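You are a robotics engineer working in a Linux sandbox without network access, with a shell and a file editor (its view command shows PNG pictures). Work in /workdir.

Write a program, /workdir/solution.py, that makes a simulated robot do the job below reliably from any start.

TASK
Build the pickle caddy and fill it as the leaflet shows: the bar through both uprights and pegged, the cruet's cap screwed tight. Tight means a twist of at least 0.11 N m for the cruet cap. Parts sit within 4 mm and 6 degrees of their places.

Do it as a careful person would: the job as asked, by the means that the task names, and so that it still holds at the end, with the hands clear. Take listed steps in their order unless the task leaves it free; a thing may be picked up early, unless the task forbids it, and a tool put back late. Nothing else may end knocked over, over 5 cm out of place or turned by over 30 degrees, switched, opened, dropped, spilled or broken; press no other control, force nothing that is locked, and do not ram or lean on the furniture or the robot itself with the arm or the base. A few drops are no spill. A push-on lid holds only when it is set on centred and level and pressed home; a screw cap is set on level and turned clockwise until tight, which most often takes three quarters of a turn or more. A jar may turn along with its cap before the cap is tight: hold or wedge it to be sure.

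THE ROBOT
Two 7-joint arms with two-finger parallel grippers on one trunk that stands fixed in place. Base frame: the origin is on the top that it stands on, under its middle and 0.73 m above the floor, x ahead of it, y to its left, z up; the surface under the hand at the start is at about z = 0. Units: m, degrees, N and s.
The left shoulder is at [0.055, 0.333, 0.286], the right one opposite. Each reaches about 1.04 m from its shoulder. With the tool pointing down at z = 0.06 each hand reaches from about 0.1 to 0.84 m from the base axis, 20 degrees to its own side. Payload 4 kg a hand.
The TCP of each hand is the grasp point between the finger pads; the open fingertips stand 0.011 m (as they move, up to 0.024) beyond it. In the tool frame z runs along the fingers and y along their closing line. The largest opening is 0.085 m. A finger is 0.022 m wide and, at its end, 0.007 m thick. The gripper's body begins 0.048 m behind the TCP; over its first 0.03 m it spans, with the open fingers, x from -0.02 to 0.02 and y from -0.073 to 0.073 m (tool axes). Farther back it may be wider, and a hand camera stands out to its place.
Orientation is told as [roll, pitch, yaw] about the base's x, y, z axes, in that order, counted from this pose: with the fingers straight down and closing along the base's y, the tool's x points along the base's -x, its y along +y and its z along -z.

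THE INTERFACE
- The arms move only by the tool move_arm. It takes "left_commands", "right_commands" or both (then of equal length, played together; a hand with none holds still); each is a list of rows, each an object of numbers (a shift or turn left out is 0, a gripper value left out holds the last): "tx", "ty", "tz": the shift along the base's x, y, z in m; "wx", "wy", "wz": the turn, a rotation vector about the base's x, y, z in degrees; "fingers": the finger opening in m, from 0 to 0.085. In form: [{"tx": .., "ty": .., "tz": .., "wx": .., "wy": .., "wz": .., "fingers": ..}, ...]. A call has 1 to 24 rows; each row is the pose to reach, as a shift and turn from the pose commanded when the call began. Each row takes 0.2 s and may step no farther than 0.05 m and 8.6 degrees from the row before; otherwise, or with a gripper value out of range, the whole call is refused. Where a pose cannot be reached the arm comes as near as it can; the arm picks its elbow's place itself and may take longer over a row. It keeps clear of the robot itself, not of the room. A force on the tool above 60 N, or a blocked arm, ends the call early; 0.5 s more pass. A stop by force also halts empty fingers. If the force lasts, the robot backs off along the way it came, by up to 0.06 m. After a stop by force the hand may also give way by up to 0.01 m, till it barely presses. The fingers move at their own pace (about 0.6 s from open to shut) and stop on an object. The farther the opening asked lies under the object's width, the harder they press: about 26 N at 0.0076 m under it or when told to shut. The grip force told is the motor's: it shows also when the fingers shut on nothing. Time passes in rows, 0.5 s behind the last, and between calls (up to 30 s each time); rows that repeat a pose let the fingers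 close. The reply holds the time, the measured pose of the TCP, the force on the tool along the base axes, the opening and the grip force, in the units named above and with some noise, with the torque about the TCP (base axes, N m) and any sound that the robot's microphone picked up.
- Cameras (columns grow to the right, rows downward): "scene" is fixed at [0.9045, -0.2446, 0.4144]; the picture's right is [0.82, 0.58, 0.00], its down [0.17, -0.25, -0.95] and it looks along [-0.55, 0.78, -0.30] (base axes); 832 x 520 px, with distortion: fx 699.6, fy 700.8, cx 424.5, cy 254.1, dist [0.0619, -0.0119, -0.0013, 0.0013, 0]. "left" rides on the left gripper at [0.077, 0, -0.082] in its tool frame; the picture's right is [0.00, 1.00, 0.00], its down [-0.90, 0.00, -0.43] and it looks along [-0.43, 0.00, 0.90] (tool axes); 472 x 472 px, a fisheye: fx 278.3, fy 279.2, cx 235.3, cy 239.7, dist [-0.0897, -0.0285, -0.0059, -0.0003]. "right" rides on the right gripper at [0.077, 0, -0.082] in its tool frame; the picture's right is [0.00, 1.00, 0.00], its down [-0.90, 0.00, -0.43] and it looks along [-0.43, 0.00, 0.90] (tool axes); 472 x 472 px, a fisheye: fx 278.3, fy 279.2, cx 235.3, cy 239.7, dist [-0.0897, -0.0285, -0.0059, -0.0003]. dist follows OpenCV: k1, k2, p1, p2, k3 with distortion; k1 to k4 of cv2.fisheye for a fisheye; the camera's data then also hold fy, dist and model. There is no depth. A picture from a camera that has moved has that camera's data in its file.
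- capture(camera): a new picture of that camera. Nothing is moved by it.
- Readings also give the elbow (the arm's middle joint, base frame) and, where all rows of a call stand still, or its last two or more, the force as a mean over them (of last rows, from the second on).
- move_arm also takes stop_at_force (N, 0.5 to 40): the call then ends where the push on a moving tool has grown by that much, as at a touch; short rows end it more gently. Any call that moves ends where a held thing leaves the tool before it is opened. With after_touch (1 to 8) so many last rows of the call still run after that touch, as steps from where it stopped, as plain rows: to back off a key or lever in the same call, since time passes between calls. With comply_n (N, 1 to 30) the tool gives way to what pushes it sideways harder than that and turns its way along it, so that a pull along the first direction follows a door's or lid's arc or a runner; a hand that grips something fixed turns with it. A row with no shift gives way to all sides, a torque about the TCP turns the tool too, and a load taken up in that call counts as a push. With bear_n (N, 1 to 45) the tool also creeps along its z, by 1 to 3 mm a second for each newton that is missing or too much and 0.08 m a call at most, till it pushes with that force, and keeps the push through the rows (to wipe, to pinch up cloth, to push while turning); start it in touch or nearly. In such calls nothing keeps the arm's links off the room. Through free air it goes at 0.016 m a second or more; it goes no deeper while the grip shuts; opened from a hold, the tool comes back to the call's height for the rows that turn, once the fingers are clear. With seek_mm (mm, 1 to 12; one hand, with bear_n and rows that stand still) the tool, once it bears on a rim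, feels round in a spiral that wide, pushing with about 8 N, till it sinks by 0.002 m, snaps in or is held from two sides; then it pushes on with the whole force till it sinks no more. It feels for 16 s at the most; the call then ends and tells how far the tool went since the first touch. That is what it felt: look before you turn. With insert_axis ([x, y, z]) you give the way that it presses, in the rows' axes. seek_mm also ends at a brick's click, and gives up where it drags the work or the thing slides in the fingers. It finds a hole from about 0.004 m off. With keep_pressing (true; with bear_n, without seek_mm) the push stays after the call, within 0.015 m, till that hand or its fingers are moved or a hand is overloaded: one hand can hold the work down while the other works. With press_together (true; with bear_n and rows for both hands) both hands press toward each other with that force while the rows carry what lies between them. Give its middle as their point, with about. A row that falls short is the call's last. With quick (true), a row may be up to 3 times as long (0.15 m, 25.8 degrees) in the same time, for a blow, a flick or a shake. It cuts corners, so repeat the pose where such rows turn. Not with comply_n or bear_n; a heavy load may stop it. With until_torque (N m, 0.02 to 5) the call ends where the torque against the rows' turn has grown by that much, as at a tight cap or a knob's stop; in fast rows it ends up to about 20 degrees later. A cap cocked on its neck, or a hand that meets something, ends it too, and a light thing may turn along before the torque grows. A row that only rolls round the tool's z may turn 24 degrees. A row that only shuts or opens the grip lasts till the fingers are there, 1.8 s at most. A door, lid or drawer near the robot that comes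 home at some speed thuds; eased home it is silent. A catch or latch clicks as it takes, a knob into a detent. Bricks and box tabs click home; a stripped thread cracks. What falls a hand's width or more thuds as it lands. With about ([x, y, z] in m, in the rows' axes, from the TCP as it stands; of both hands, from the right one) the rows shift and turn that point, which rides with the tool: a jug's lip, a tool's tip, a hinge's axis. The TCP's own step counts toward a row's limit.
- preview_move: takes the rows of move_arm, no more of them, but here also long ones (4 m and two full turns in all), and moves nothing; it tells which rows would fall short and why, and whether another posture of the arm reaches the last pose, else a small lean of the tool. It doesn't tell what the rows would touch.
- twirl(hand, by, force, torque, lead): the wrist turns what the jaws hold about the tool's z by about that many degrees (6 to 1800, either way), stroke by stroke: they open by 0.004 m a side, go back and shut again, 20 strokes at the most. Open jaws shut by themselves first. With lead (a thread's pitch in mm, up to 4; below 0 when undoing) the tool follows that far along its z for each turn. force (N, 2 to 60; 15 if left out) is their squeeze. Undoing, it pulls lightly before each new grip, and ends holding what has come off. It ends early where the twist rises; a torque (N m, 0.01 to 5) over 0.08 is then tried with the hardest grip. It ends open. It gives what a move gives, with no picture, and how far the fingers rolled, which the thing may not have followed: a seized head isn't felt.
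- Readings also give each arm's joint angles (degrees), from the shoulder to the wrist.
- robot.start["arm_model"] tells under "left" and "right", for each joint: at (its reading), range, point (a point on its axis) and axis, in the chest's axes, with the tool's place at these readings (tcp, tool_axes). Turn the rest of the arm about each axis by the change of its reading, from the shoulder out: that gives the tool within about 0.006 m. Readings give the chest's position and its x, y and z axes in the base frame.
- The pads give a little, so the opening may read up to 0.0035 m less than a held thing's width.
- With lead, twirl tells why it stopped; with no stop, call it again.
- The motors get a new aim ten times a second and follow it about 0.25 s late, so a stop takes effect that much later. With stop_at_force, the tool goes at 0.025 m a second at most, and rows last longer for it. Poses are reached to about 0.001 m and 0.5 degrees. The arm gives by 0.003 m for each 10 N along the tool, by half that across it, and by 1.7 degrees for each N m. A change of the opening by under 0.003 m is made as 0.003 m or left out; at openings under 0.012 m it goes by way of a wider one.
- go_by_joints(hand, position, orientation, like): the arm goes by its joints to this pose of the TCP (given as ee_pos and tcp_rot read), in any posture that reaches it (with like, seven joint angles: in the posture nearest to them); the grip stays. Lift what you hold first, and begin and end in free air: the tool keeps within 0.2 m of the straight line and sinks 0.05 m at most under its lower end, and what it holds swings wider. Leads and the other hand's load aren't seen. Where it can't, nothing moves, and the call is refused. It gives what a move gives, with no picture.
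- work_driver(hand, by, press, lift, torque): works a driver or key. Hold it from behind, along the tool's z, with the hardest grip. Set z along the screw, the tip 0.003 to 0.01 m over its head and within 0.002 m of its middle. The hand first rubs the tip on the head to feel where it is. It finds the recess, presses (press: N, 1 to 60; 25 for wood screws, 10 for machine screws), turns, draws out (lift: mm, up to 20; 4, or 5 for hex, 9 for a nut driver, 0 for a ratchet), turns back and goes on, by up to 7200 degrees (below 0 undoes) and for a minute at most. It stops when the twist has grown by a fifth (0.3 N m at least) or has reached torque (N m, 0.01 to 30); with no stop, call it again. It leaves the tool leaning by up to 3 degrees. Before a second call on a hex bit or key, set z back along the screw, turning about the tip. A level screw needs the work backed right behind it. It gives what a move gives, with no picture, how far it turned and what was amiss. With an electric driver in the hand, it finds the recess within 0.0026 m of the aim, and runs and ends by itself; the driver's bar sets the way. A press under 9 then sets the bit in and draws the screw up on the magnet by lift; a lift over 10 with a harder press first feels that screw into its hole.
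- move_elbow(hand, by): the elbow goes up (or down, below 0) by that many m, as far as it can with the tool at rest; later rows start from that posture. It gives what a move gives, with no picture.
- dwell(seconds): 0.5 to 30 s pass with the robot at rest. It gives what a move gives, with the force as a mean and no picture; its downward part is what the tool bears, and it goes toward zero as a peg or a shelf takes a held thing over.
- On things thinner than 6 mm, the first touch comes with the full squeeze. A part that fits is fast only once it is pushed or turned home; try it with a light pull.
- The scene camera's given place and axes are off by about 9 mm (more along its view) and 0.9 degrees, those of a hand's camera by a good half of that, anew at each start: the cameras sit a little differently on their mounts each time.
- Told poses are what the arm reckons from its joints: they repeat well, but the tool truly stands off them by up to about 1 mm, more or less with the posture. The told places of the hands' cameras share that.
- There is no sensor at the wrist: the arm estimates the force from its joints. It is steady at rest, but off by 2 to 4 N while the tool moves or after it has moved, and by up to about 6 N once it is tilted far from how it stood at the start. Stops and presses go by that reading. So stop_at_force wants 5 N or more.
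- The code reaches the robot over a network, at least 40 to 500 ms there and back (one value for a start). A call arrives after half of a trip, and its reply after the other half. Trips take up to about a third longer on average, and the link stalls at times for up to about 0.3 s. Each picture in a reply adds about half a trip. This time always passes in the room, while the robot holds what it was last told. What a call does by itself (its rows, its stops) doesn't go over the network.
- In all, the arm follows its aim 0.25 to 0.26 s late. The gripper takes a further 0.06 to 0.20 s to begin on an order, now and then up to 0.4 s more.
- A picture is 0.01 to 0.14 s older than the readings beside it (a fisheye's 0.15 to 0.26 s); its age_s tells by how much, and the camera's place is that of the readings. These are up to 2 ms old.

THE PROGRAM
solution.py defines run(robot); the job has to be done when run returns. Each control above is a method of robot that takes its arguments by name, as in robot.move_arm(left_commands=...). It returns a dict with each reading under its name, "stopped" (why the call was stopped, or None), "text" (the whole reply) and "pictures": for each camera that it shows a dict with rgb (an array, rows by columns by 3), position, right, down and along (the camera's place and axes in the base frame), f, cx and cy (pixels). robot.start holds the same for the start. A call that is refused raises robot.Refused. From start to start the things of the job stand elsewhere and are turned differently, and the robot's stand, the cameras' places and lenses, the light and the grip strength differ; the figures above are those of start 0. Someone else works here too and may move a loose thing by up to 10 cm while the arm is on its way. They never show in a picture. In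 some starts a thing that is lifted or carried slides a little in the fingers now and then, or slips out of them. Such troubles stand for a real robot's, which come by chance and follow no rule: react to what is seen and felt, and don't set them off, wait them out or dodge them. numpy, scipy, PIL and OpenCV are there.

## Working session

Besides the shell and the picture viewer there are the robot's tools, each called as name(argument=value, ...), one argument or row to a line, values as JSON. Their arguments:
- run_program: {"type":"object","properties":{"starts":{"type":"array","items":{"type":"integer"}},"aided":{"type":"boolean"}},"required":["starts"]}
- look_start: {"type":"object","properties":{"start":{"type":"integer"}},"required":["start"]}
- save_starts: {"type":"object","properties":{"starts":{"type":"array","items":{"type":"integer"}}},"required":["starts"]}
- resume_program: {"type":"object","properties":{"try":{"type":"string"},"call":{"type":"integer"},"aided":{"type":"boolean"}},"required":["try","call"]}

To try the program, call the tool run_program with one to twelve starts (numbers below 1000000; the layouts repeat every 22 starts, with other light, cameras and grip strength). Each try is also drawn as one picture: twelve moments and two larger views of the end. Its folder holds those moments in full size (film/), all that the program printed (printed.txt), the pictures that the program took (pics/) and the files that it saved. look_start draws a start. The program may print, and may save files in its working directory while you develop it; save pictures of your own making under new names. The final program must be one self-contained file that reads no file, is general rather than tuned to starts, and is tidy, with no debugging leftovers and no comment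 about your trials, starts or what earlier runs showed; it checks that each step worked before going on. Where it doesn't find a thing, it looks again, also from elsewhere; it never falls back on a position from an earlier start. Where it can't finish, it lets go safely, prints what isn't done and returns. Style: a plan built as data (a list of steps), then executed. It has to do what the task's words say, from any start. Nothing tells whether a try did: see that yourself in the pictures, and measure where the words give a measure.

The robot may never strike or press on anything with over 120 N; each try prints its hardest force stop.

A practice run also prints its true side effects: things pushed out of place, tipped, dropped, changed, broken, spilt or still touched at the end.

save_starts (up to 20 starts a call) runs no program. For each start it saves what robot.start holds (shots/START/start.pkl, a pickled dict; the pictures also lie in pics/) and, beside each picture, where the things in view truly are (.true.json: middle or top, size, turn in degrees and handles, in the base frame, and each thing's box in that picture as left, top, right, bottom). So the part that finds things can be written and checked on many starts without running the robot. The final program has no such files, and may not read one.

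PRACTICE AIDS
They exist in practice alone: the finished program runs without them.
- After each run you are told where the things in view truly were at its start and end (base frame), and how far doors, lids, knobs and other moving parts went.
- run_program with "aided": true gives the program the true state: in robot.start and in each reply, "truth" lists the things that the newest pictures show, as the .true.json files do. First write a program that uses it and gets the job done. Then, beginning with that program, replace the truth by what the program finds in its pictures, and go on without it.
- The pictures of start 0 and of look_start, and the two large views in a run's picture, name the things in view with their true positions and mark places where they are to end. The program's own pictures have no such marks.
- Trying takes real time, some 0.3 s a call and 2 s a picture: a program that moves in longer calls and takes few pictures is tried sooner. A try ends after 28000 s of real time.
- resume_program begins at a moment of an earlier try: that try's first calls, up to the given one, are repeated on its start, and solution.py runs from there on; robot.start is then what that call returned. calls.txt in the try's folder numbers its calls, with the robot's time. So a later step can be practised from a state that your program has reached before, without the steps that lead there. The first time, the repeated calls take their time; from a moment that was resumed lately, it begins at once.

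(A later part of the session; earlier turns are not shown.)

```bash
cd /workdir; cat src/60_work.py
```

```text
# ---------------------------------------------------------------- looking, taking and leaving

WORK_AREA = np.array([[0.03, 0.06], [0.68, 1.24]])
SURVEY = [frame((x, y, z), tool_axes(yaw * DEG, lean * DEG * X)) for x, y, z, yaw, lean in (
    (0.30, 0.85, 0.28, -10, 0), (0.33, 0.62, 0.28, -20, 0), (0.33, 0.40, 0.28, -90, 0),
    (0.34, 0.22, 0.28, -110, 0), (0.37, 0.40, 0.28, -180, 0), (0.36, 0.64, 0.28, -180, 0),
    (0.34, 0.86, 0.28, -180, 0), (0.28, 0.95, 0.26, -260, 15))]
SEARCH_ORDER = ("upright 1", "upright 2", "bar", "shaker", "cruet", "blue lid", "blue crock", "white crock",
                "white lid", "cap", "peg 1", "peg 2")
GLIMPSED, SEEN, WELL_SEEN = 0.2, 0.42, 0.62
HELPER_PARKED = frame((0.40, 0.22, 0.33), tool_axes(0))
HELPER_POSTURE = [18, 7, 0, 95, 0, 78, 162]
CRAMPED, HELPER_REACH = 0.135, 0.79


def overlooks(point):
    """Tool poses from which the camera looks down on the point from three sides."""
    turns = [tool_axes(heading(point - SHOULDER) - np.pi + roll * DEG) for roll in (-110, -5, 100)]
    return [frame(point - 0.05 * axes[:, 0] + 0.22 * Z, axes) for axes in turns]


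class Worker(Hand):
    """The left hand with its camera, what it knows of the room, and the right hand as its helper."""

    def __init__(self, robot):
        super().__init__(robot, "left")
        self.robot, self.mount, self.helper = robot, Mount(), Hand(robot, "right")
        self.things = {"table": Thing("table", TABLE, pose=frame(2 * X)),
                       "column": Thing("column", COLUMN, pose=frame(SHOULDER * (1, 1, 0))),
                       "right column": Thing("column", COLUMN, pose=frame(SHOULDER * (1, -1, 0)))}
        self.strays, self.failed_takes = set(), []

    @property
    def base(self):
        return self.things["base"]

    def note_seat(self, thing):
        """Remembers where the thing sits on the base, so that it moves along with the base."""
        self.seats[thing.name] = inverse(self.base.pose) @ thing.pose

    def note_rack(self, thing):
        """Remembers the rack that the thing stands in, if it does."""
        if thing.solid in RACKS and tilt_of(thing.pose) < 10 * DEG and thing.pose[2, 3] < BOARD_TOP + 3 * MM:
            place = frame((*thing.pose[:2, 3], BOARD_TOP), turn(heading(thing.pose[:3, 0]) * Z))
            self.things[f"rack of {thing.name}"] = Thing("rack", RACKS[thing.solid], pose=place)

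    # ---- looking

    def look(self):
        """Takes a picture, and notes which loose parts it does not show where they were."""
        self.arm.rest()
        self.follow()
        picture = self.robot.capture(camera="left")["pictures"]["left"]
        view = View(picture, self.arm.pose, self.arm.opening, self.mount)
        loose = [thing for thing in self.others(self.load) if thing.name in set(SEARCH_ORDER) - set(self.seats)]
        self.strays.update(thing.name for thing in loose if missing(thing, view, self.others(thing)))
        return view

    def look_from(self, tools):
        views = []
        for tool in tools:
            self.travel(tool)
            views.append(self.look())
        return views

    def look_at(self, thing):
        return self.look_from(viewpoints(thing, self.others(thing), self.arm.opening, self.arm.pose))

    def area(self, around=None, reach=140 * MM):
        """The part of the table that is worth searching, all of it or about a point."""
        area = np.minimum(WORK_AREA, (self.things["table"].pose[0, 3], np.inf))
        return area if around is None else np.clip(around[:2] + [[-reach], [reach]], *area)

    def find(self, thing, views, area, enough, count=3):
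        """Searches the area for the thing and keeps its pose if it fits well enough."""
        results = search(thing, views, self.others(thing), area, count)
        if not results or results[0][0] < enough:
            return False
        thing.pose = results[0][1]
        self.things[thing.name] = thing
        return True

    def learn_mount(self, base, views):
        """Fits the base and the camera's mount together, from several first guesses at the mount."""
        def trial(x, y):
            seen, self.mount.offset = base.at(base.pose), frame((x * MM, y * MM, 0))
            score = fit(seen, views, at_rest(seen), (), (14, 10, 7, 5, 3, 2, 2), self.mount)
            return score, seen.pose, self.mount.offset

        _, base.pose, self.mount.offset = best(trial(x, y) for x in (0, -8, 8) for y in (0, -8, 8))

    def survey(self):
        """Looks over the table, learns how the camera sits, and finds the board and the parts."""
        self.helper.move(HELPER_PARKED)
        self.arm.set_opening(WIDE_OPEN)
        views = self.look_from(SURVEY)
        board, base = Thing("board", BOARD, "black"), Thing("base", *PARTS["base"])
        if not all(self.find(thing, views, self.area(), 0.05, 1) for thing in (board, base)):
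            raise Trouble("the board and the base are not to be seen")
        close = self.look_from(overlooks(base.centre))
        self.learn_mount(base, close)
        base.pose = match(base, close, [board])[1]
        views += close
        board.pose = match(board, views, [base])[1]
        self.things["table"].pose = frame(table_edge(views, board) * X)
        self.things["leaflet"] = Thing("leaflet", LEAFLET_STAND, pose=leaflet_pose(views, board))
        for name in SEARCH_ORDER:
            thing = Thing(name, *PARTS[name])
            if self.find(thing, views, self.area(), GLIMPSED):
                self.note_rack(thing)
        fit(base, views, at_rest(base), self.others(base), (4, 3, 2, 2), self.mount)

    def locate(self, thing, views):
        """Fits the thing in close views: where it was believed to be, or else nearby."""
        def likelier(plain, odd):
            """An odd pose has to differ from a plain one, and to fit much better."""
            skin = thing.solid.skin
            apart = norm(carry(aligned(thing.at(plain[1]), odd[1]), skin) - carry(plain[1], skin)).max()
            return odd if apart > 2.5 * MM and odd[0] > max(plain[0] + 0.15, SEEN) else plain

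        def distance(pose):
            return norm(thing.at(pose).centre - thing.centre)

        others, loose = self.others(thing), thing.at(thing.pose)
        loose_score = fit(loose, views, Belief(thing.pose, (4, 4, 4), (6, 6, 6)), others)
        loose_score -= 0.25 * wrong_marks(loose, views, others)
        score, pose = likelier(match(thing, views, others), (loose_score, loose.pose))
        if score < WELL_SEEN:
            results = [(score, pose)] + search(thing, views, others, self.area(thing.centre), 2, True)
            if norm(thing.centre - self.base.centre) < 0.25:
                results += search_base(thing, views, others, self.base)
            score, pose = max(results, key=lambda found: found[0] - 0.7 * distance(found[1]))
        if score < WELL_SEEN:
            score, pose = likelier((score, pose), tumbled(thing.at(pose), views, others))
        if score >= GLIMPSED:
            thing.pose = pose
        return score

    def inspect(self, name):
        """Finds a part from close by, if need be after a search of the whole table; gives the views."""
        thing = self.things.get(name) or Thing(name, *PARTS[name])
        for attempt in range(4):
            if thing.pose is None or attempt == 2:
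                self.travel(SURVEY[0], WIDE_OPEN)
                if not self.find(thing, self.look_from(SURVEY), self.area(), GLIMPSED, 5):
                    break
            believed, views = thing.centre, self.look_at(thing)
            if views and self.locate(thing, views) >= SEEN and norm(thing.centre - believed) < 40 * MM:
                self.strays.discard(name)
                return views
        raise Trouble(f"the {name} is not to be seen")

    def find_strays(self):
        """Looks for the parts that have left their places, so that the hand keeps clear of them."""
        for name in sorted(self.strays - set(self.seats)):
            thing = self.things[name]
            views = self.look_at(thing)
            if views:
                self.locate(thing, views)
        self.strays.clear()

    def see_base(self, views):
        """Fits the base anew, and with it all that has been put into it; tells whether it was seen."""
        base, others = self.base, self.others(self.base)

        def trial(shift, yaw):
            thing = base.at(shifted(turned(base.pose, turn(yaw * DEG * Z), base.centre), shift))
            return fit(thing, views, at_rest(thing), others, (7, 4, 2.5, 2)), thing.pose

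        score, pose = trial(0, 0)
        if score < 0.72:
            nearby = [trial(8 * MM * level(way), yaw) for way in spread(0, 2 * np.pi, 61 * DEG) for yaw in (-3, 3)]
            nearby += [trial(way * along * MM * base.pose[:3, 0], 0) for along in range(8, 48, 7) for way in (-1, 1)]
            score, pose = best([(score, pose)] + nearby)
        if score >= 0.45:
            self.move_base(pose)
        return score >= 0.45

    def move_base(self, pose):
        self.base.pose = pose
        for name, seat in self.seats.items():
            if self.things[name] is not self.load:
                self.things[name].pose = pose @ seat

    def find_base(self):
        """Rises and looks down on the base, searching round about if it has gone; gives the views."""
        base = self.base
        self.move(shifted(self.arm.pose, max(0.24 - self.arm.pose[2, 3], 0) * Z), 25 * MM)
        views = self.look_from(overlooks(base.centre))
        if not self.see_base(views):
            others = [other for other in self.others(base) if other.name not in self.seats]
            for _, pose in search(base, views, others, self.area(base.centre, 250 * MM), 1):
                self.move_base(aligned(base, pose))
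            if not self.see_base(views):
                raise Trouble("the base is not to be seen")
        return views

    def look_at_base(self):
        """A view that shows the base: from where the hand is, or else from above."""
        view = self.look()
        return view if self.see_base([view]) else self.find_base()[-1]

    def see_load(self, view):
        """Fits the load in the fingers; tells whether it was seen there. If not, it is taken to hang far down."""
        load, others, closing = self.load, self.others(self.load), view.tool[:3, 1]
        taken, across = view.tool @ self.as_taken, unit(np.cross(closing, Z))
        pinch = carry(taken, np.multiply(self.grip.point, MM))
        axes = np.column_stack([across, closing, np.cross(across, closing)])

        def trial(slide, swung):
            thing = load.at(shifted(turned(taken, turn(swung * DEG * closing), pinch), -slide * MM * Z))
            swings = swung or (slide and load.solid is BAR)
            shifts, turns = (0.03, 1, 3) if slide else (1, 1, 0.03), (0.03, 3 if swings else 0.03, 0.1)
            belief = Belief(thing.pose, shifts, turns, axes, pinch)
            return fit(thing, [view], belief, others, (5, 3, 2, 2)) - 0.1 * bool(slide) - 0.2 * bool(swung), thing.pose

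        results = [trial(0, 0)]
        if best(results)[0] < 0.6:
            results += [trial(slide, 0) for slide in (3, 7, 11, 15, 19, 24)]
        if best(results)[0] < 0.35:
            results += [trial(slide, swung) for slide in (0, 4, 10) for swung in (-6, 6, -14, 14)]
        score, pose = best(results)
        seen = score > 0.25 or load.solid.round
        load.pose = pose if seen else shifted(taken, -35 * MM * Z)
        self.in_hand = inverse(view.tool) @ load.pose
        return seen

    def check_load(self, view):
        if not self.see_load(view):
            raise Trouble(f"the {self.load.name} hangs askew in the fingers")

    # ---- taking and leaving

    def take(self, thing, hold, views):
        """Grips the thing as the hold says, after a last look from just above it."""
        on_thing, others, seen = inverse(thing.pose) @ hold.take, self.others(thing), thing.at(thing.pose)
        self.failed_takes.append(hold.take)
        self.travel(backed(hold.take, APPROACH), hold.grip.opening)
        view = self.look()
        score = fit(seen, [view], at_rest(thing), others)
        if score < 0.25 or norm(np.cross(seen.centre - thing.centre, unit(view.eye - thing.centre))) > 3 * MM:
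            self.failed_takes.pop()
            raise Trouble(f"the {thing.name} is no longer where it was")
        fit(thing, views + [view], at_rest(thing), others, (3, 2, 2))
        self.note_rack(thing)
        self.come_down(thing, thing.pose @ on_thing)
        self.close_on(thing, hold.grip)
        self.failed_takes.pop()

    def free_spots(self, thing, reach):
        """Spots on the board, within that reach of the right shoulder, with room for the thing; the handiest first."""
        board, half_width, offers = self.things["board"], min(thing.solid.high[:2].max(), 40 * MM), []
        others = [other for other in self.others(thing) if other.solid not in (BOARD, TABLE)]
        for x, y in itertools.product(spread(-0.12, 0.11, 20 * MM), spread(-0.33, 0.33, 20 * MM)):
            spot = carry(board.pose, np.array([x, y, BOARD_TOP]))
            room = gaps(spot + np.outer((15, 50, 100), Z) * MM, others, 0.1).min() - half_width
            cost = strain(frame(spot + 50 * MM * Z, tool_axes(heading(spot - SHOULDER) - np.pi)))
            if room > 15 * MM and cost < np.inf and norm(spot[:2] - SHOULDER[:2] * (1, -1)) < reach:
                offers.append((2 * cost - 30 * min(room, 60 * MM) + 2 * norm(spot - thing.centre), spot))
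        spots = []
        for _, spot in sorted(offers, key=lambda offer: offer[0]):
            if len(spots) < 5 and all(norm(spot - other) > 70 * MM for other in spots):
                spots.append(spot)
        return spots

    def better_rests(self, thing, reach=np.inf):
        """Poses on the board from which the thing is easier to take, the best kind first."""
        solid, spots = thing.solid, self.free_spots(thing, reach)
        if solid.round:
            leaning = [[turn(tilt * DEG * level(way * DEG)) for way in range(45, 360, 90)] for tilt in (25, 38, 45)]
            lying = [swing(Z, level(way * DEG)) for way in (-135, -90, 180, -45, 135, 0)]
            kinds = [[np.eye(3)], *leaning, lying] if solid in (LID, CAP) else [[np.eye(3)], lying]
        else:
            face = thing.pose[:3, 2 if solid is BAR else 0]
            flat = swing(face, np.copysign(1, face[2]) * Z) @ thing.pose[:3, :3]
            kinds = [[turn(yaw * Z) @ flat for yaw in np.radians([90, -90, 180, 0, 45, -45])]]
        board = self.things["board"]
        others = [other for other in self.others(thing) if other.solid not in (BOARD, TABLE)]
        for rotations, spot in itertools.product(kinds, spots):
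            for pose in settled(solid, np.array(rotations), spot, [board]):
                if gaps(carry(pose, solid.skin), others).min() > 12 * MM:
                    yield pose

    def put_down(self, goal):
        self.see_load(self.look())
        super().put_down(goal)

    def get_help(self, thing, shallower=0.0):
        """Has the right hand bring the thing into the open, with grips so much (mm) shallower; tells if it could."""
        helper = self.helper
        helper.things = {name: other.at(mirrored(other.pose)) for name, other in self.things.items()}
        twin = helper.things[thing.name]
        goals = map(mirrored, self.better_rests(thing, HELPER_REACH))
        grips = [replace(grip, depth=grip.depth - shallower) for grip in GRIPS[thing.solid]]
        hold = find_hold(twin, goals, helper.others(twin), grips, self.failed_takes)
        if not hold:
            return False
        self.travel(SURVEY[0])
        helper.arm.take_posture(HELPER_PARKED, HELPER_POSTURE)
        self.failed_takes.append(hold.take)
        del helper.things["column"]  # it cannot be passed over, and the robot keeps the hand off it anyway
        try:
            helper.travel(backed(hold.take, APPROACH), hold.grip.opening)
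            helper.arm.raise_elbow()
            helper.come_down(twin, hold.take)
            helper.close_on(twin, hold.grip)
            helper.carry_to(shifted(hold.leave, 25 * MM * Z))
            helper.put_down(hold.goal)
            self.failed_takes.pop()
        finally:
            helper.withdraw()
            helper.travel(HELPER_PARKED)
            thing.pose = mirrored(twin.pose)
        return True

    def set_right(self, thing, views, leads_on):
        """Takes a thing that lies awkwardly and sets it down in a pose that leads on, or at least in another."""
        def differs(pose):
            shift, angle = thing.at(pose).centre - thing.centre, angle_between(pose[:3, 2], thing.pose[:3, 2])
            return norm(shift) > 60 * MM or angle > 60 * DEG

        cramped = norm((thing.centre - SHOULDER)[:2]) < CRAMPED
        if cramped and len(self.failed_takes) < 2 and self.get_help(thing):
            return
        rests = list(self.better_rests(thing))
        goals = itertools.chain(filter(leads_on, rests), filter(differs, rests))
        hold = find_hold(thing, goals, self.others(thing), GRIPS[thing.solid], self.failed_takes)
        if hold:
            self.take(thing, hold, views)
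            self.carry_to(shifted(hold.leave, 25 * MM * Z))
            self.put_down(hold.goal)
        elif not (self.get_help(thing) or self.get_help(thing, 2.5)):
            raise Trouble(f"the {thing.name} cannot be reached")

    def fetch(self, thing, views, goal, above):
        """Brings the part to that height above the goal. A round part is first stood up."""
        grips = GRIPS[thing.solid]

        def leads_on(pose):
            if thing.solid in (LID, CAP) or (thing.solid.round and tilt_of(pose) < DEG):
                return True
            target = frame((*thing.at(pose).centre[:2], BOARD_TOP)) if thing.solid.round else goal
            return find_hold(thing.at(pose), [target], self.others(thing), grips)

        for _ in range(4):
            hold, others = None, self.others(thing)
            if not thing.solid.round:
                hold = find_hold(thing, [goal], others, grips, self.failed_takes)
            elif tilt_of(thing.pose) < 2 * DEG:
                hold = find_hold(thing, [goal], others, grips[:1], self.failed_takes, 0 if thing.solid is CAP else 20)
            if hold:
                self.take(thing, hold, views)
                self.carry_to(shifted(hold.leave, above * Z))
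                return
            self.set_right(thing, views, leads_on)
            views = self.inspect(thing.name)
        raise Trouble(f"the {thing.name} could not be set right")
```

```bash
cd /workdir; cat src/70_steps.py
```

```text
# ---------------------------------------------------------------- putting a part into its seat

HOVER = 8 * MM
NUDGES = np.array([(0, 0), (0, 0), (1.7, 0), (-1.7, 0), (0, 1.7), (0, -1.7), (3.4, 0), (-3.4, 0)]) * MM


@dataclass
class Step:
    """What is done with a part: its place (mm) on another part, how deep (mm) that lies, and the push home (N)."""
    action: callable
    part: str
    on: str
    place: tuple
    depth: float = 0.0
    push: float = 0.0

    def seat(self, worker):
        return worker.things[self.on].pose @ frame(np.multiply(self.place, MM))


def see_bar(worker, views, lengthwise):
    """Fits the bar, which lies loose in the windows and may have slid so far (mm) along them."""
    bar = worker.things["bar"]
    belief = Belief(bar.pose, (lengthwise, 1, 0.01), (0.01, 0.01, 0.3), bar.pose[:3, :3])
    fit(bar, views, belief, worker.others(bar), (5, 3, 2, 2))
    worker.note_seat(bar)


def aim(worker, step):
    """After a fresh look: the tool's pose that has the load in its seat."""
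    view = worker.look_at_base() if step.on in PARTS else worker.look()
    worker.check_load(view)
    if step.on == "bar":
        see_bar(worker, [view], 0.01)  # the peg hides the end of the bar, so only its sides tell
    return worker.tool_for(step.seat(worker))


def insert(worker, step):
    """Lowers the load into its seat; where it lands on the rim, it tries again a little to the side."""
    depth = step.depth * MM
    for ahead, aside in NUDGES:
        for _ in range(2):
            goal = aim(worker, step)
            offset = worker.arm.pose[:3, 3] - goal[:3, 3]
            if norm(offset[:2]) < 6 * MM and offset[2] > depth + 2 * MM:
                break
            worker.travel(shifted(goal, (depth + HOVER) * Z))
        goal = shifted(goal, ahead * np.cross(Z, goal[:3, 1]) + aside * goal[:3, 1])
        worker.move(shifted(goal, (depth + 3 * MM) * Z), 5 * MM, stop_at_force=TOUCH + 2)
        worker.move(shifted(goal, -2 * MM * Z), 2 * MM, stop_at_force=TOUCH)
        deep_enough = max((depth - worker.slide) / 2, 3 * MM)
        if deep_enough < worker.arm.pose[2, 3] - goal[2, 3] < depth - 3 * MM:
            worker.move(shifted(goal, -2 * MM * Z), 2 * MM, stop_at_force=TOUCH)
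        if worker.arm.pose[2, 3] - goal[2, 3] < deep_enough:
            return
        worker.move(shifted(goal, (depth + HOVER) * Z), 10 * MM)
    raise Trouble(f"the {step.part} did not go into its seat")


def lies_at(thing, pose):
    """Whether the thing is at the pose, or a little deeper, as a cap is that has been turned."""
    seated = thing.at(aligned(thing, pose))
    offset, angle = thing.centre - seated.centre, gap_between(seated.pose, thing.pose)[1]
    return norm(offset[:2]) < 3 * MM and -9 * MM < offset[2] < 3 * MM and angle < 5 * DEG


def is_seated(worker, step, views):
    """Whether the views show the part in its seat."""
    thing = worker.things[step.part]
    thing.pose = aligned(thing, step.seat(worker))
    seen = thing.at(thing.pose)
    score = fit(seen, views, Belief(thing.pose, (0.5, 0.5, 0.5), (0.5, 0.5, 0.5)), worker.others(thing))
    return score >= 0.33 and lies_at(seen, thing.pose)


def check_seat(worker, step):
    """Makes sure that the part is in its seat; in doubt it looks from other sides."""
    thing = worker.things[step.part]
    worker.seats.pop(step.part, None)
    if not (is_seated(worker, step, [worker.look_at_base()]) or is_seated(worker, step, worker.look_at(thing))):
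        raise Trouble(f"the {thing.name} does not sit in its seat")
    worker.note_seat(thing)


def bring(worker, step, views):
    worker.fetch(worker.things[step.part], views, step.seat(worker), step.depth * MM + SAG)
    insert(worker, step)
    if step.push:
        worker.press(step.push, [worker.arm.pose] * 4)
    worker.ease_off()
    worker.let_go()


def put_in(worker, step):
    """Puts the part into its seat. One that has fallen over is first stood in its rack again, if it has one."""
    views, rack = worker.inspect(step.part), f"rack of {step.part}"
    thing = worker.things[step.part]
    if lies_at(thing, step.seat(worker)):
        worker.note_seat(thing)
        return
    if rack in worker.things and tilt_of(thing.pose) > 45 * DEG:
        bring(worker, Step(bring, step.part, rack, (0, 0, 0), depth=16), views)
        views = worker.inspect(step.part)
    bring(worker, step, views)
    check_seat(worker, step)


# ---------------------------------------------------------------- screwing the cap on

THREAD_LENGTH, THREAD_PITCH = 6.5 * MM, 3 * MM
CAP_GRIP = Grip((0, 0, 9), 5, 32)
TIGHT = 0.125


def free_stroke(worker, cap_pose):
    """The tool's pose on the cap from which it can turn farthest clockwise, and how far."""
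    others = [thing for thing in worker.things.values() if thing.name not in ("cap", "cruet")]
    step, tools = 5, [frame(cap_pose[:3, 3]) @ CAP_GRIP.tool(-spin, 0) for spin in range(0, 360, 5)]
    costs = [strain(tool) if gaps(hand_points(tool, 42 * MM), others).min() > 3 * MM else np.inf for tool in tools]
    offers = [(np.roll(costs, -first)[:count + 1].max() - count / 2, first, count)
              for first in range(len(tools)) for count in range(6, 19)]
    cost, first, count = min(offers)
    if cost == np.inf:
        raise Trouble("there is no room to turn the cap")
    return tools[first], count * step * DEG


def turn_cap(worker, start, angle, push, wedge=0.0):
    """One stroke: takes the cap, bears on it and turns it clockwise; gives the twist that it bore at the end.

    Bearing down keeps the cruet from turning along, and leaning it by the wedge jams it in its well.
    """
    arm, cap = worker.arm, worker.things["cap"]

    def grasp():
        return frame(carry(cap.pose, CAP_GRIP.tool(0, 0)[:3, 3]), start[:3, :3])

    worker.move(grasp(), 10 * MM)
    if not worker.see_base([worker.look()]):
        worker.find_base()
        worker.travel(backed(grasp(), 35 * MM))
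    worker.move(grasp(), 10 * MM)
    worker.close_on(cap, CAP_GRIP)
    worker.note_seat(cap)
    foot = worker.things["cruet"].pose[:3, 3] + 9 * MM * Z
    worker.move(shifted(turned(arm.pose, turn(-wedge * worker.base.pose[:3, 0]), foot), -0.3 * MM * push * Z))
    worker.press(push, [arm.pose] * 2 + line(arm.pose, arm.pose @ frame(rotation=turn(angle * Z))))
    loaded = arm.torque[2]
    worker.ease_off()
    twist = loaded - arm.torque[2]
    worker.let_go(0)
    return twist


def screw_on(worker, step):
    """Sets the cap on, runs it down its thread, and tightens it till three strokes have met the full twist."""
    def risen(rise):
        return replace(step, place=np.add(step.place, max(rise, 0) / MM * Z))

    def note_cap(rise):
        worker.things[step.part].pose = risen(rise).seat(worker)
        worker.note_seat(worker.things[step.part])

    def known_rise():
        return worker.things[step.part].pose[2, 3] - step.seat(worker)[2, 3]

    if step.part in worker.seats:
        check_seat(worker, risen(known_rise()))
    else:
        put_in(worker, replace(risen(THREAD_LENGTH), push=TOUCH))
    rise, twists = known_rise(), []
    start, angle = free_stroke(worker, step.seat(worker))
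    worker.travel(backed(start, 40 * MM), 42 * MM)
    while rise > 0.7 * MM:
        turn_cap(worker, start, angle, 9)
        rise -= THREAD_PITCH * angle / (2 * np.pi)
        note_cap(rise)
    while len(twists) < 12 and sum(twist >= TIGHT for twist in twists) < 3:
        twists.append(turn_cap(worker, start, min(angle, 45 * DEG), step.push, min(3 + len(twists), 6) * DEG))
        note_cap(0)
    worker.move(backed(worker.arm.pose, APPROACH), 15 * MM)
    check_seat(worker, step)
    if max(twists) < TIGHT:
        print("not done: the cap is screwed down, but was not felt to be tight")


# ---------------------------------------------------------------- threading the bar

BAR_END, OUTER_FACE, INNER_FACE = 125 * MM, 93 * MM, 83 * MM
BALANCED = BAR_END - SLOT_X * MM
BAR_GRIP = Grip((24, 0, 0), 5, 16, (180,))
HALF_TURN = frame(rotation=turn(np.pi * Z))
WINDOW_NUDGES = np.array([(0, 0), (0, 1.5), (0, -1.5), (1.5, 0), (-1.5, 0), (0, 3), (0, -3), (1.5, 1.5), (-1.5, -1.5),
                          (-1.5, 1.5), (1.5, -1.5), (0, 4.5), (0, -4.5)]) * MM


def window_line(worker, direction):
    """The pose midway between the two windows whose x runs through them, about in that direction."""
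    middle = worker.base.pose @ frame((6 + WINDOW_Z) * MM * Z)
    return middle if middle[:3, 0] @ direction > 0 else middle @ HALF_TURN


def bar_with_tip_at(worker, direction, tip):
    return window_line(worker, direction) @ frame((tip - BAR_END) * X)


def tip_place(worker, direction):
    """How far along the line of the windows the bar's leading end is."""
    return local(window_line(worker, direction), worker.things["bar"].centre)[0] + BAR_END


def enter_window(worker, direction, face):
    """Pushes the bar's tip into the window in that face; where it butts, it tries again a little off."""
    for aside, up in WINDOW_NUDGES:
        view = worker.look()
        worker.see_base([view])
        worker.check_load(view)
        pivot = window_line(worker, direction) @ frame((face - 2 * SLOT_X * MM) * X)
        nudge = swing(pivot[:3, 0], pivot[:3, :3] @ (2 * SLOT_X * MM, aside, up))
        bars = [bar_with_tip_at(worker, direction, face + depth * MM) for depth in (-6, -3, 16)]
        before, near, within = (worker.tool_for(turned(bar, nudge, pivot[:3, 3])) for bar in bars)
        worker.move(before, 10 * MM)
        worker.move(near)
        worker.move(within, 2 * MM, stop_at_force=6)
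        worker.see_base([worker.look()])
        if tip_place(worker, direction) > face + 12.5 * MM:
            worker.note_seat(worker.load)
            return True
        worker.move(shifted(worker.arm.pose, -14 * MM * pivot[:3, 0]), 4 * MM)
    return False


def slide_bar(worker, direction, tip):
    """Slides the bar along the windows till its tip is there."""
    for _ in range(3):
        goal = worker.tool_for(bar_with_tip_at(worker, direction, tip))
        worker.move(goal, 5 * MM, stop_at_force=9)
        worker.see_base([worker.look()])
        if abs(tip_place(worker, direction) - tip) < 1.2 * MM:
            return


def rest_bar(worker):
    """Leaves the bar lying on the sills."""
    bar = worker.load
    worker.move(shifted(worker.arm.pose, -0.5 * MM * Z))
    worker.note_seat(bar)
    worker.let_go()


def ways_to_thread(worker, pose):
    """The ways to bring the bar from that pose to a window: the hold, the bar's pose for it and the direction."""
    bar, ways = worker.things["bar"], []
    others = worker.others(bar)
    for lying, direction in itertools.product((pose, pose @ HALF_TURN), np.outer((1, -1), worker.base.pose[:3, 0])):
        entry = bar_with_tip_at(worker, direction, -OUTER_FACE - 8 * MM)
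        room = gaps(carry(entry @ frame(-10 * MM * X), BAR.skin), others).min()
        hold = room > 8 * MM and find_hold(bar.at(lying), [entry], others, [BAR_GRIP], worker.failed_takes, 32)
        if hold and strain(shifted(hold.leave, 135 * MM * direction)) < np.inf:
            ways.append((hold, lying, direction))
    return sorted(ways, key=lambda way: way[0].cost)


def start_bar(worker):
    """Takes the bar from the table and pushes it through the first window till it balances there."""
    for _ in range(3):
        views, bar = worker.inspect("bar"), worker.things["bar"]
        ways = ways_to_thread(worker, bar.pose)
        if ways:
            break
        worker.set_right(bar, views, lambda pose: ways_to_thread(worker, pose))
    else:
        raise Trouble("there is no way to bring the bar to a window")
    hold, bar.pose, direction = ways[0]
    worker.take(bar, hold, views)
    worker.carry_to(hold.leave)
    worker.look_at_base()
    worker.travel(worker.tool_for(bar_with_tip_at(worker, direction, -OUTER_FACE - 8 * MM)))
    if not enter_window(worker, direction, -OUTER_FACE):
        raise Trouble("the bar does not go into the first window")
    slide_bar(worker, direction, BALANCED)
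    rest_bar(worker)


def find_resting_bar(worker):
    """Fits the bar in the windows, where it may have tipped either way and slid along; gives the views."""
    bar = worker.things["bar"]
    views = worker.look_at(bar)
    worker.see_base(views)
    windows, others = aligned(bar, window_line(worker, X)), worker.others(bar)

    def trial(slid, pitch):
        along, leeway = local(windows, bar.centre)[0] + slid * MM, 2 if pitch else 0.01
        sill, resting = carry(windows, np.sign(along) * SLOT_X * MM * X), windows @ frame((along, 0, -0.5 * MM))
        seen = bar.at(turned(resting, turn(pitch * DEG * resting[:3, 1]), sill))
        belief = Belief(seen.pose, (3, 0.2, 0.01), (0.01, leeway, 3), seen.pose[:3, :3], sill)
        score = fit(seen, views, belief, others, (9, 6, 4, 2.5, 2))
        return score - 0.03 * leeway - 0.1 * bool(slid) - 0.15 * wrong_marks(seen, views, others), seen.pose

    score, pose = best(trial(slid, pitch) for slid in range(-42, 43, 7) for pitch in (0, -5, 5))
    if score < 0.35:
        del worker.seats["bar"]
        raise Trouble("the bar is no longer in the window")
    bar.pose = pose
    worker.note_seat(bar)
    return views


def centre_bar(worker, views):
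    """Takes the bar between the uprights and slides it on through the second window to the middle."""
    bar = worker.things["bar"]
    direction = worker.base.centre - bar.centre
    direction, goal = window_line(worker, direction)[:3, 0], aligned(bar, window_line(worker, direction))
    along = local(bar.pose, (bar.centre + goal[:3, 3]) / 2)[0] / MM
    grips = [Grip((along, 0, 0), 5, 16, (0,)), Grip((-along, 0, 0), 5, 16, (180,))]
    hold = find_hold(bar, [goal], worker.others(bar), grips, worker.failed_takes, 20)
    if not hold:
        raise Trouble("the bar cannot be reached between the uprights")
    worker.take(bar, hold, views)
    worker.note_seat(bar)
    through = tip_place(worker, direction) > OUTER_FACE
    if not through:
        worker.move(worker.tool_for(bar_with_tip_at(worker, direction, tip_place(worker, direction))), 3 * MM)
        slide_bar(worker, direction, INNER_FACE - 8 * MM)
        through = enter_window(worker, direction, INNER_FACE)
    slide_bar(worker, direction, BAR_END if through else BALANCED)
    rest_bar(worker)


def thread_bar(worker, step):
    if step.part not in worker.seats:
        start_bar(worker)
    for _ in range(5):
        views = find_resting_bar(worker)
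        if norm(worker.things[step.part].centre - step.seat(worker)[:3, 3]) < 2 * MM:
            return
        centre_bar(worker, views)
    raise Trouble("the bar does not come to the middle")


def put_peg_in(worker, step):
    """Looks closely at the end of the bar, which has to stand out far enough, and puts the peg into the hole there."""
    for _ in range(3):
        views = worker.look_at(Thing("peg", PEG, pose=step.seat(worker)))
        worker.see_base(views)
        see_bar(worker, views, 3)
        if abs(worker.seats["bar"][0, 3]) < 2.8 * MM:
            break
        centre_bar(worker, views)
    put_in(worker, step)


# ---------------------------------------------------------------- the job, in the leaflet's order

PLAN = [
    Step(put_in, "upright 1", "base", (-SLOT_X, 0, 6), depth=18, push=14),
    Step(put_in, "upright 2", "base", (SLOT_X, 0, 6), depth=18, push=14),
    Step(put_in, "white crock", "base", (*WELLS["white crock"][:2], 6), depth=18, push=10),
    Step(put_in, "blue crock", "base", (*WELLS["blue crock"][:2], 6), depth=18, push=10),
    Step(put_in, "white lid", "white crock", (0, 0, 46), depth=6, push=30),
    Step(put_in, "blue lid", "blue crock", (0, 0, 46), depth=6, push=30),
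    Step(put_in, "cruet", "base", (*WELLS["cruet"][:2], 6), depth=18, push=10),
    Step(screw_on, "cap", "cruet", (0, 0, 62), depth=5.5, push=15),
    Step(put_in, "shaker", "base", (*WELLS["shaker"][:2], 6), depth=18, push=10),
    Step(thread_bar, "bar", "base", (0, 0, 130)),
    Step(put_peg_in, "peg 1", "bar", (-PEG_X, 0, -14), depth=22),
    Step(put_peg_in, "peg 2", "bar", (PEG_X, 0, -14), depth=22),
]


def carry_out(worker, step, tries=8):
    """Does one step, starting it afresh after a trouble; tells whether it is done."""
    worker.failed_takes.clear()
    for attempt in range(tries):
        try:
            if attempt:
                worker.recover()
            worker.find_strays()
            step.action(worker, step)
            return True
        except (Trouble, worker.robot.Refused) as trouble:
            print(f"{step.part}: {trouble}")
    return False


def review(worker):
    """Looks the caddy over; gives the steps whose parts have left their seats. A part vouches for what it sits on."""
    views, undone, vouched = worker.find_base(), [], {step.on for step in PLAN}
    for step in (step for step in PLAN if step.part not in vouched):
        if not (is_seated(worker, step, views) or is_seated(worker, step, worker.look_at(worker.things[step.part]))):
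            del worker.seats[step.part]
            undone.append(step)
    return undone


def run(robot):
    worker, to_do = Worker(robot), list(PLAN)
    try:
        worker.survey()
        for _ in range(2):
            while to_do and carry_out(worker, to_do[0]):
                to_do.pop(0)
            if to_do:
                break
            to_do = review(worker)
            if not to_do:
                break
    except (Trouble, robot.Refused) as trouble:
        print(trouble)
    worker.withdraw()
    print("not done: " + ", ".join(step.part for step in to_do) if to_do else "the caddy is built and filled")
```

```bash
cd /workdir; cat src/55_plan.py src/58_hand.py
```

```text
# ---------------------------------------------------------------- reach and room of the left hand

SHOULDER = np.array([0.055, 0.333, 0.286])
UPPER_ARM, FOREARM, HAND_LENGTH = 0.421, 0.314, 0.309
SHORTEST_SPAN, LONGEST_SPAN = 0.275, 0.718
APPROACH = 50 * MM
MARGINS = 14 * MM, 4 * MM  # the room that is kept on the way, and the least that will do


def polar(tool):
    """The wrist's bearing, radius and height about the shoulder, the tool's roll and its lean."""
    wrist = backed(tool, HAND_LENGTH)[:3, 3] - SHOULDER
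    lean = swing(-Z, tool[:3, 2])
    yaw = heading(-lean.T @ tool[:3, 0])
    return np.r_[heading(wrist), norm(wrist[:2]), wrist[2], wrap(heading(wrist) - yaw - np.pi),
                 turn(-yaw * Z) @ turn_vector(lean)]


def from_polar(values):
    bearing, radius, height, roll = values[:4]
    rotation = turn((bearing - roll - np.pi) * Z) @ tool_axes(0, values[4:])
    return backed(frame(SHOULDER + radius * level(bearing) + height * Z, rotation), -HAND_LENGTH)


def column_gap(tool):
    """How near the hand comes to an arm's column. The robot keeps it off them as if it were wide open."""
    near = [axis for axis in SHOULDER[:2] * [(1, 1), (1, -1)] if norm(tool[:2, 3] - axis) < 0.3]
    return min((norm(hand_points(tool, WIDE_OPEN)[:, :2] - axis).min() for axis in near), default=1) - COLUMN.high[0]


def strain(tool):
    """How awkward a pose is for the arm; infinite where it is out of reach."""
    wrist = backed(tool, HAND_LENGTH)[:3, 3] - SHOULDER
    span = norm(wrist)
    if not SHORTEST_SPAN < span < LONGEST_SPAN or tool[2, 2] > -np.cos(63 * DEG):
        return np.inf
    droop = np.arccos((span ** 2 + FOREARM ** 2 - UPPER_ARM ** 2) / (2 * span * FOREARM))
    bend = angle_between(turn(droop * unit(np.cross(Z, wrist))) @ wrist, tool[:3, 2])
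    roll, gap = polar(tool)[3], column_gap(tool)
    if bend > 108 * DEG or abs(roll) > 172 * DEG or abs(heading(wrist)) > 125 * DEG or gap < 8 * MM:
        return np.inf
    stretch = ramp(span, 0.66, LONGEST_SPAN) + ramp(span, 0.32, SHORTEST_SPAN)
    return (roll / (130 * DEG)) ** 4 + stretch ** 2 + 3 * ramp(gap, 15 * MM, 8 * MM)


@functools.cache
def hand_skin(millimetres):
    """Points all over the hand at that opening."""
    points = []
    for box in hand_boxes(millimetres * MM):
        ends = np.reshape(box, (3, 2))
        step = np.interp(ends[2, 1], (-250, -165, -60, -10), (24, 14, 7, 4))
        grid = np.stack(np.meshgrid(*(np.linspace(a, b, int((b - a) / step) + 2) for a, b in ends)), axis=-1)
        points.append(grid[np.any((grid == ends[:, 0]) | (grid == ends[:, 1]), axis=-1)])
    return np.vstack(points) * MM


def hand_points(tool, opening):
    return carry(tool, hand_skin(round(opening / MM)))


def gaps(points, things, enough=20 * MM):
    """How near the points come to each thing, as far as that is under enough."""
    found = [enough]
    low, high = points.min(axis=0), points.max(axis=0)
    for thing in things:
        if box_distance(thing.centre, low, high) < thing.solid.radius + enough:
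            seen = local(thing.pose, points)
            near = seen[np.all((seen > thing.solid.low - enough) & (seen < thing.solid.high + enough), axis=1)]
            found.append(thing.solid.distance(near).min(initial=enough))
    return np.array(found)


def crowding(points, things):
    """How closely things crowd round the points; infinite where one touches."""
    found = gaps(points, things, 12 * MM)
    return np.inf if found.min() < 0.9 * MM else 3 * np.sum((1 - found / (12 * MM)) ** 2)


def route(start, goal, body, things):
    """Poses from start to goal, round the shoulder and just high enough for the body to pass."""
    a, b = polar(start), polar(goal)
    count = int(max(gap_between(start, goal)[0] / (20 * MM), norm((b - a)[3:]) / (9 * DEG))) + 2
    ways, lifts = np.linspace(a, b, count), []

    def raised(values, lift):
        height = values[2] + lift
        radius = np.clip(values[1], *np.sqrt(np.maximum(np.square([SHORTEST_SPAN, 0.727]) - height ** 2, 0)))
        return from_polar(np.r_[values[0], radius, height, values[3:]])

    for values in ways:
        clear = (lift for margin, lift in itertools.product(MARGINS, np.arange(0, 0.3, 10 * MM))
                 if gaps(carry(raised(values, lift), body), things, margin).min() >= margin)
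        lifts.append(next(clear, None))
    if None in lifts:
        raise Trouble("there is no free way for the hand")
    rising = np.minimum(np.maximum.accumulate(lifts), np.maximum.accumulate(lifts[::-1])[::-1])
    lifts = np.max([rising, np.r_[rising[1:], 0], np.r_[0, rising[:-1]]], axis=0)
    return [start] + [raised(values, lift) for values, lift in zip(ways, lifts)] + [goal]


def viewpoints(thing, others, opening, near):
    """Two tool poses from which the camera sees the thing closely and from different sides."""
    point, offers, chosen = thing.centre, [], []
    leans = [np.zeros(3)] + [tilt * DEG * level(way) for tilt in (18, 36) for way in spread(0, 2 * np.pi, 45 * DEG)]
    for yaw, lean, distance in itertools.product(spread(0, 2 * np.pi, 20 * DEG), leans, (70 * MM, 110 * MM)):
        tool = backed(frame(point, tool_axes(yaw, lean)), distance + min(thing.solid.radius, 70 * MM))
        cost = strain(tool) + (norm(lean) / (20 * DEG)) ** 2 + 10 * distance
        if cost < np.inf:
            offers.append((cost + 4 * (not marks_facing(thing, carry(tool, CAMERA_PLACE))), tool))
    for _ in range(2):
        roll = polar(chosen[-1] if chosen else near)[3]
        for _, tool in sorted(offers, key=lambda offer: offer[0] + 0.4 * abs(polar(offer[1])[3] - roll)):
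            eye = carry(tool, CAMERA_PLACE)
            sight = np.linspace(point, eye, 40)[6:]
            apart = all(angle_between(eye - point, carry(other, CAMERA_PLACE) - point) > 27 * DEG for other in chosen)
            in_sight = apart and gaps(sight, others).min() > 8 * MM
            if in_sight and gaps(hand_points(tool, opening), others).min() > 16 * MM:
                chosen.append(tool)
                break
    return chosen


# ---------------------------------------------------------------- ways to hold the parts

ALL_ROUND, FINELY_ROUND = tuple(range(0, 360, 15)), tuple(range(0, 360, 5))
BY_FACES, BY_EDGES = (90, 270), (0, 180)
SLANTS = sorted({side * slant for slant in (0, 10, 15, 20, 32, 45, 57, 72, 90, 105, 120, 135) for side in (1, -1)})


@dataclass(frozen=True)
class Grip:
    """A point of a part between the pads, how far the tips reach past it, and the part's width there (mm)."""
    point: tuple
    depth: float
    width: float
    spins: tuple = ALL_ROUND
    cost: float = 0.0

    @property
    def opening(self):
        return min(WIDE_OPEN, (self.width + 18) * MM)

    def tool(self, spin, slant):
        """The tool's pose in the part's axes."""
        over = frame(np.multiply(self.point, MM), tool_axes(0, slant * DEG * Y))
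        return frame(rotation=turn(spin * DEG * Z)) @ backed(over, fingertip(self.width * MM) - self.depth * MM)

    def bite(self, solid, slant):
        """The area (square mm) over which a pad bears on the part."""
        pad = np.array(list(itertools.product(spread(-11, 11, 1), [self.width / 2 - 1.5], spread(-38, 0, 1))))
        points = carry(self.tool(self.spins[0], slant), pad * MM + fingertip(self.width * MM) * Z)
        return np.sum(solid.distance(points) < 0)


GRIPS = {
    CROCK: [Grip((0, 0, 38), 10, 56)],
    CRUET: [Grip((0, 0, 41), 9, 46)],
    SHAKER: [Grip((0, 0, 66), 12, 34), Grip((0, 0, 62), 6, 34, cost=1)],
    LID: [Grip((0, 0, 20), 6.5, 15.6), Grip((0, 0, 21), 3, 15.6, cost=3), Grip((0, 0, 6), 2, 56, cost=8)],
    CAP: [Grip((0, 0, 8), 5.5, 32), Grip((0, 0, 9), 3, 32, FINELY_ROUND, 2), Grip((0, 0, 9), 0, 32, FINELY_ROUND, 5)],
    UPRIGHT: [Grip((0, 0, 125), 20, 56, BY_EDGES), Grip((0, 0, 123), 19, 10, BY_FACES, 6),
              Grip((0, 0, 80), 3.5, 56, BY_EDGES, 7), Grip((0, 0, 85), -2.9, 56, BY_EDGES, 7),
              Grip((0, 0, 85), -6, 56, BY_EDGES, 8)],
    PEG: [Grip((0, 0, 44), 5.5, 7, BY_FACES), Grip((0, 0, 45), 5.5, 24, BY_EDGES, 3),
          Grip((0, 0, 38), 2, 24, BY_EDGES, 7), Grip((0, 0, 28), -4.7, 24, BY_EDGES, 8),
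          Grip((0, 0, 25), -8.1, 24, BY_EDGES, 9)],
    BAR: [Grip((along, 0, 0), 5, 16, (0, 180), abs(along) / 15) for along in (0, 35, -35, 65, -65, 90, -90)],
}


@dataclass
class Hold:
    """How to take a thing to a goal: the grip, and the tool's poses where it takes and where it leaves it."""
    cost: float
    grip: Grip
    take: np.ndarray
    leave: np.ndarray
    goal: np.ndarray


def easy_poses(thing, grip, slant, others, opening):
    """The least awkward few tool poses for that grip on the thing, each with its cost."""
    pose, axis, found = thing.pose, thing.pose[:3, 2], []
    if thing.solid.round:  # spun so that the first of the grips closes level
        pose = frame(pose[:3, 3], swing(Z, axis) @ turn(heading(axis) * Z))
    tools = [pose @ grip.tool(spin, slant) for spin in grip.spins]
    costs = [strain(tool) + strain(backed(tool, APPROACH)) + 12 * (1 + tool[2, 2]) ** 2 for tool in tools]
    for cost, tool in sorted(zip(costs, tools), key=lambda offer: offer[0]):
        if cost == np.inf or (len(found) > 2 and cost > sorted(c for c, _ in found)[2]):
            break
        swept = np.vstack([hand_points(tool, grip.width * MM), hand_points(shifted(tool, 20 * MM * Z), grip.width * MM)]
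                          + [hand_points(backed(tool, share * APPROACH), opening) for share in (0, 0.5, 1)])
        cost += crowding(swept, others)
        if cost < np.inf and thing.distance(hand_points(tool, opening)).min() > 2 * MM:
            found.append((cost, tool))
    return found


def find_hold(thing, goals, others, grips, avoid=(), most_slant=180):
    """The best way to take the thing, in one grip, to the first of the goals that it can be taken to; or None."""
    @functools.cache
    def takes(grip, slant):
        """Tool poses that are like one to avoid cost more."""
        def tried(tool):
            return sum(all(np.less(gap_between(tool, pose), (20 * MM, 25 * DEG))) for pose in avoid)

        found = easy_poses(thing, grip, slant, others, grip.opening) if grip.bite(thing.solid, slant) > 15 else []
        return [(cost + 4 * tried(tool) ** 2, tool) for cost, tool in found]

    slants = [slant for slant in SLANTS if abs(slant) <= most_slant]
    offers = [(grip.cost + abs(slant) / 9, grip, slant) for grip in grips for slant in slants]
    for goal in goals:
        chosen = None
        for base_cost, grip, slant in sorted(offers, key=lambda offer: offer[0]):
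            if chosen and base_cost > chosen.cost:
                break
            leaves = takes(grip, slant) and easy_poses(thing.at(goal), grip, slant, others, (grip.width + 9) * MM)
            for (a, take), (b, leave) in itertools.product(takes(grip, slant), leaves):
                rolling = abs(polar(take)[3] - polar(leave)[3]) * (0.2 + 2 * norm(leave[:2, 2]))
                if chosen is None or base_cost + a + b + rolling < chosen.cost:
                    chosen = Hold(base_cost + a + b + rolling, grip, take, leave, goal)
        if chosen:
            return chosen
    return None


# ---------------------------------------------------------------- a hand and its load

TOUCH = 7
SAG = 22 * MM  # the room that is left under a load, as it may slide down in the fingers


def aligned(thing, target):
    """The target pose, spun as far as the thing's symmetry allows toward how it is turned now."""
    if thing.solid.round:
        return frame(target[:3, 3], swing(thing.pose[:3, 2], target[:3, 2]) @ thing.pose[:3, :3])
    return min((target @ frame(rotation=turn(spin * Z)) for spin in (0, np.pi)),
               key=lambda pose: gap_between(pose, thing.pose)[1])


class Hand:
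    """An arm that moves among known things, and the load that it holds."""

    def __init__(self, robot, side):
        self.arm, self.things, self.seats = Arm(robot, side), {}, {}
        self.load = self.grip = self.in_hand = self.as_taken = self.taken_from = None

    @property
    def slide(self):
        """How far the load has slid down in the fingers."""
        return (self.arm.pose @ (self.as_taken - self.in_hand))[2, 3]

    def others(self, thing):
        return [other for other in self.things.values() if other is not thing]

    def follow(self):
        """Keeps the load's pose up with the hand, and notices when it has slipped out."""
        if self.load is None:
            return
        self.load.pose = self.arm.pose @ self.in_hand
        if self.arm.opening < (self.grip.width - 5) * MM:
            self.load.pose = landed(self.load, self.others(self.load))
            name, self.load = self.load.name, None
            raise Trouble(f"the {name} slipped out of the fingers")

    def move(self, goal, step=45 * MM, **options):
        """Goes straight to the goal; tells whether nothing stopped the hand."""
        finished = self.arm.move(goal, step, **options)
        self.follow()
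        return finished

    def travel(self, goal, opening=None):
        """Goes to the goal over whatever is in the way."""
        for _ in range(2):
            body = [hand_points(frame(), width) for width in {self.arm.opening, opening or self.arm.opening}]
            if self.load:
                load = carry(self.in_hand, self.load.solid.skin)
                body += [load, load - SAG * self.arm.pose[2, :3], load - SAG * goal[2, :3]]
            self.arm.play(rows_through(route(self.arm.pose, goal, np.vstack(body), self.others(self.load))), opening)
            self.follow()
            distance, angle = gap_between(self.arm.pose, goal)
            if distance < 4 * MM and angle < 3 * DEG:
                return
            if norm(self.arm.force) > 12:
                break
        raise Trouble("the hand did not get to its goal")

    def tool_for(self, target):
        """The tool's pose that has the load at the target."""
        return aligned(self.load, target) @ inverse(self.in_hand)

    def come_down(self, thing, tool):
        """Goes the last bit of the way to that pose on the thing, feeling for what may be in the way."""
        self.move(backed(tool, 0.8 * APPROACH))
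        self.move(tool, 5 * MM, stop_at_force=TOUCH + 1)
        if gap_between(self.arm.pose, tool)[0] > 3.5 * MM:
            raise Trouble(f"the hand was held up on its way to the {thing.name}")

    def close_on(self, thing, grip):
        self.arm.set_opening((grip.width - 8) * MM)
        if not -4.5 < self.arm.opening / MM - grip.width < 2.5:
            self.arm.set_opening(grip.opening)
            raise Trouble(f"the fingers did not close on the {thing.name} as they should")
        self.load, self.grip, self.taken_from = thing, grip, thing.pose
        self.in_hand = self.as_taken = inverse(self.arm.pose) @ thing.pose
        self.seats.pop(thing.name, None)

    def carry_to(self, tool):
        """Draws the load gently up and out of what it stands in, and brings it to that pose of the tool."""
        self.move(shifted(self.arm.pose, 24 * MM * Z), 6 * MM)
        self.travel(tool)

    def let_go(self, retreat=APPROACH):
        self.load = None
        self.arm.set_opening((self.grip.width + 9) * MM)
        goal = backed(self.arm.pose, retreat)
        if retreat and not self.move(goal, 15 * MM):
            self.move(goal, 15 * MM)

    def put_down(self, goal):
        """Lowers the load from just above the goal till it touches, and leaves it there."""
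        self.move(shifted(self.tool_for(goal), 20 * MM * Z), 10 * MM)
        self.move(shifted(self.tool_for(goal), -(6 * MM + self.slide) * Z), 2 * MM, stop_at_force=TOUCH)
        self.let_go()

    def press(self, force, poses):
        """Plays the poses while the tool bears down with that force."""
        self.arm.play(poses, bear_n=force, insert_axis=[0.0, 0.0, -1.0])
        self.follow()

    def ease_off(self):
        """Takes the push off the tool."""
        for _ in range(3):
            if self.arm.force[2] > 3.5:
                self.move(shifted(self.arm.pose, 0.3 * MM * self.arm.force[2] * Z))

    def recover(self):
        """Puts back whatever the hand still holds, and lifts the hand clear."""
        if not self.load:
            self.move(backed(self.arm.pose, 30 * MM), 15 * MM)
        elif self.load.name in self.seats:
            self.let_go()
        else:
            self.move(shifted(self.arm.pose, (25 * MM + self.slide) * Z), 8 * MM)
            self.travel(shifted(self.taken_from @ inverse(self.in_hand), 25 * MM * Z))
            self.put_down(self.taken_from)

    def withdraw(self):
        """Leaves the hand empty and clear of the work."""
        try:
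            self.recover()
        except Trouble:
            if self.load:
                self.move(shifted(self.arm.pose, -self.load.centre[2] * Z), 3 * MM, stop_at_force=TOUCH)
                self.let_go()
        self.move(shifted(self.arm.pose, max(0.28 - self.arm.pose[2, 3], 0) * Z), 25 * MM)
```

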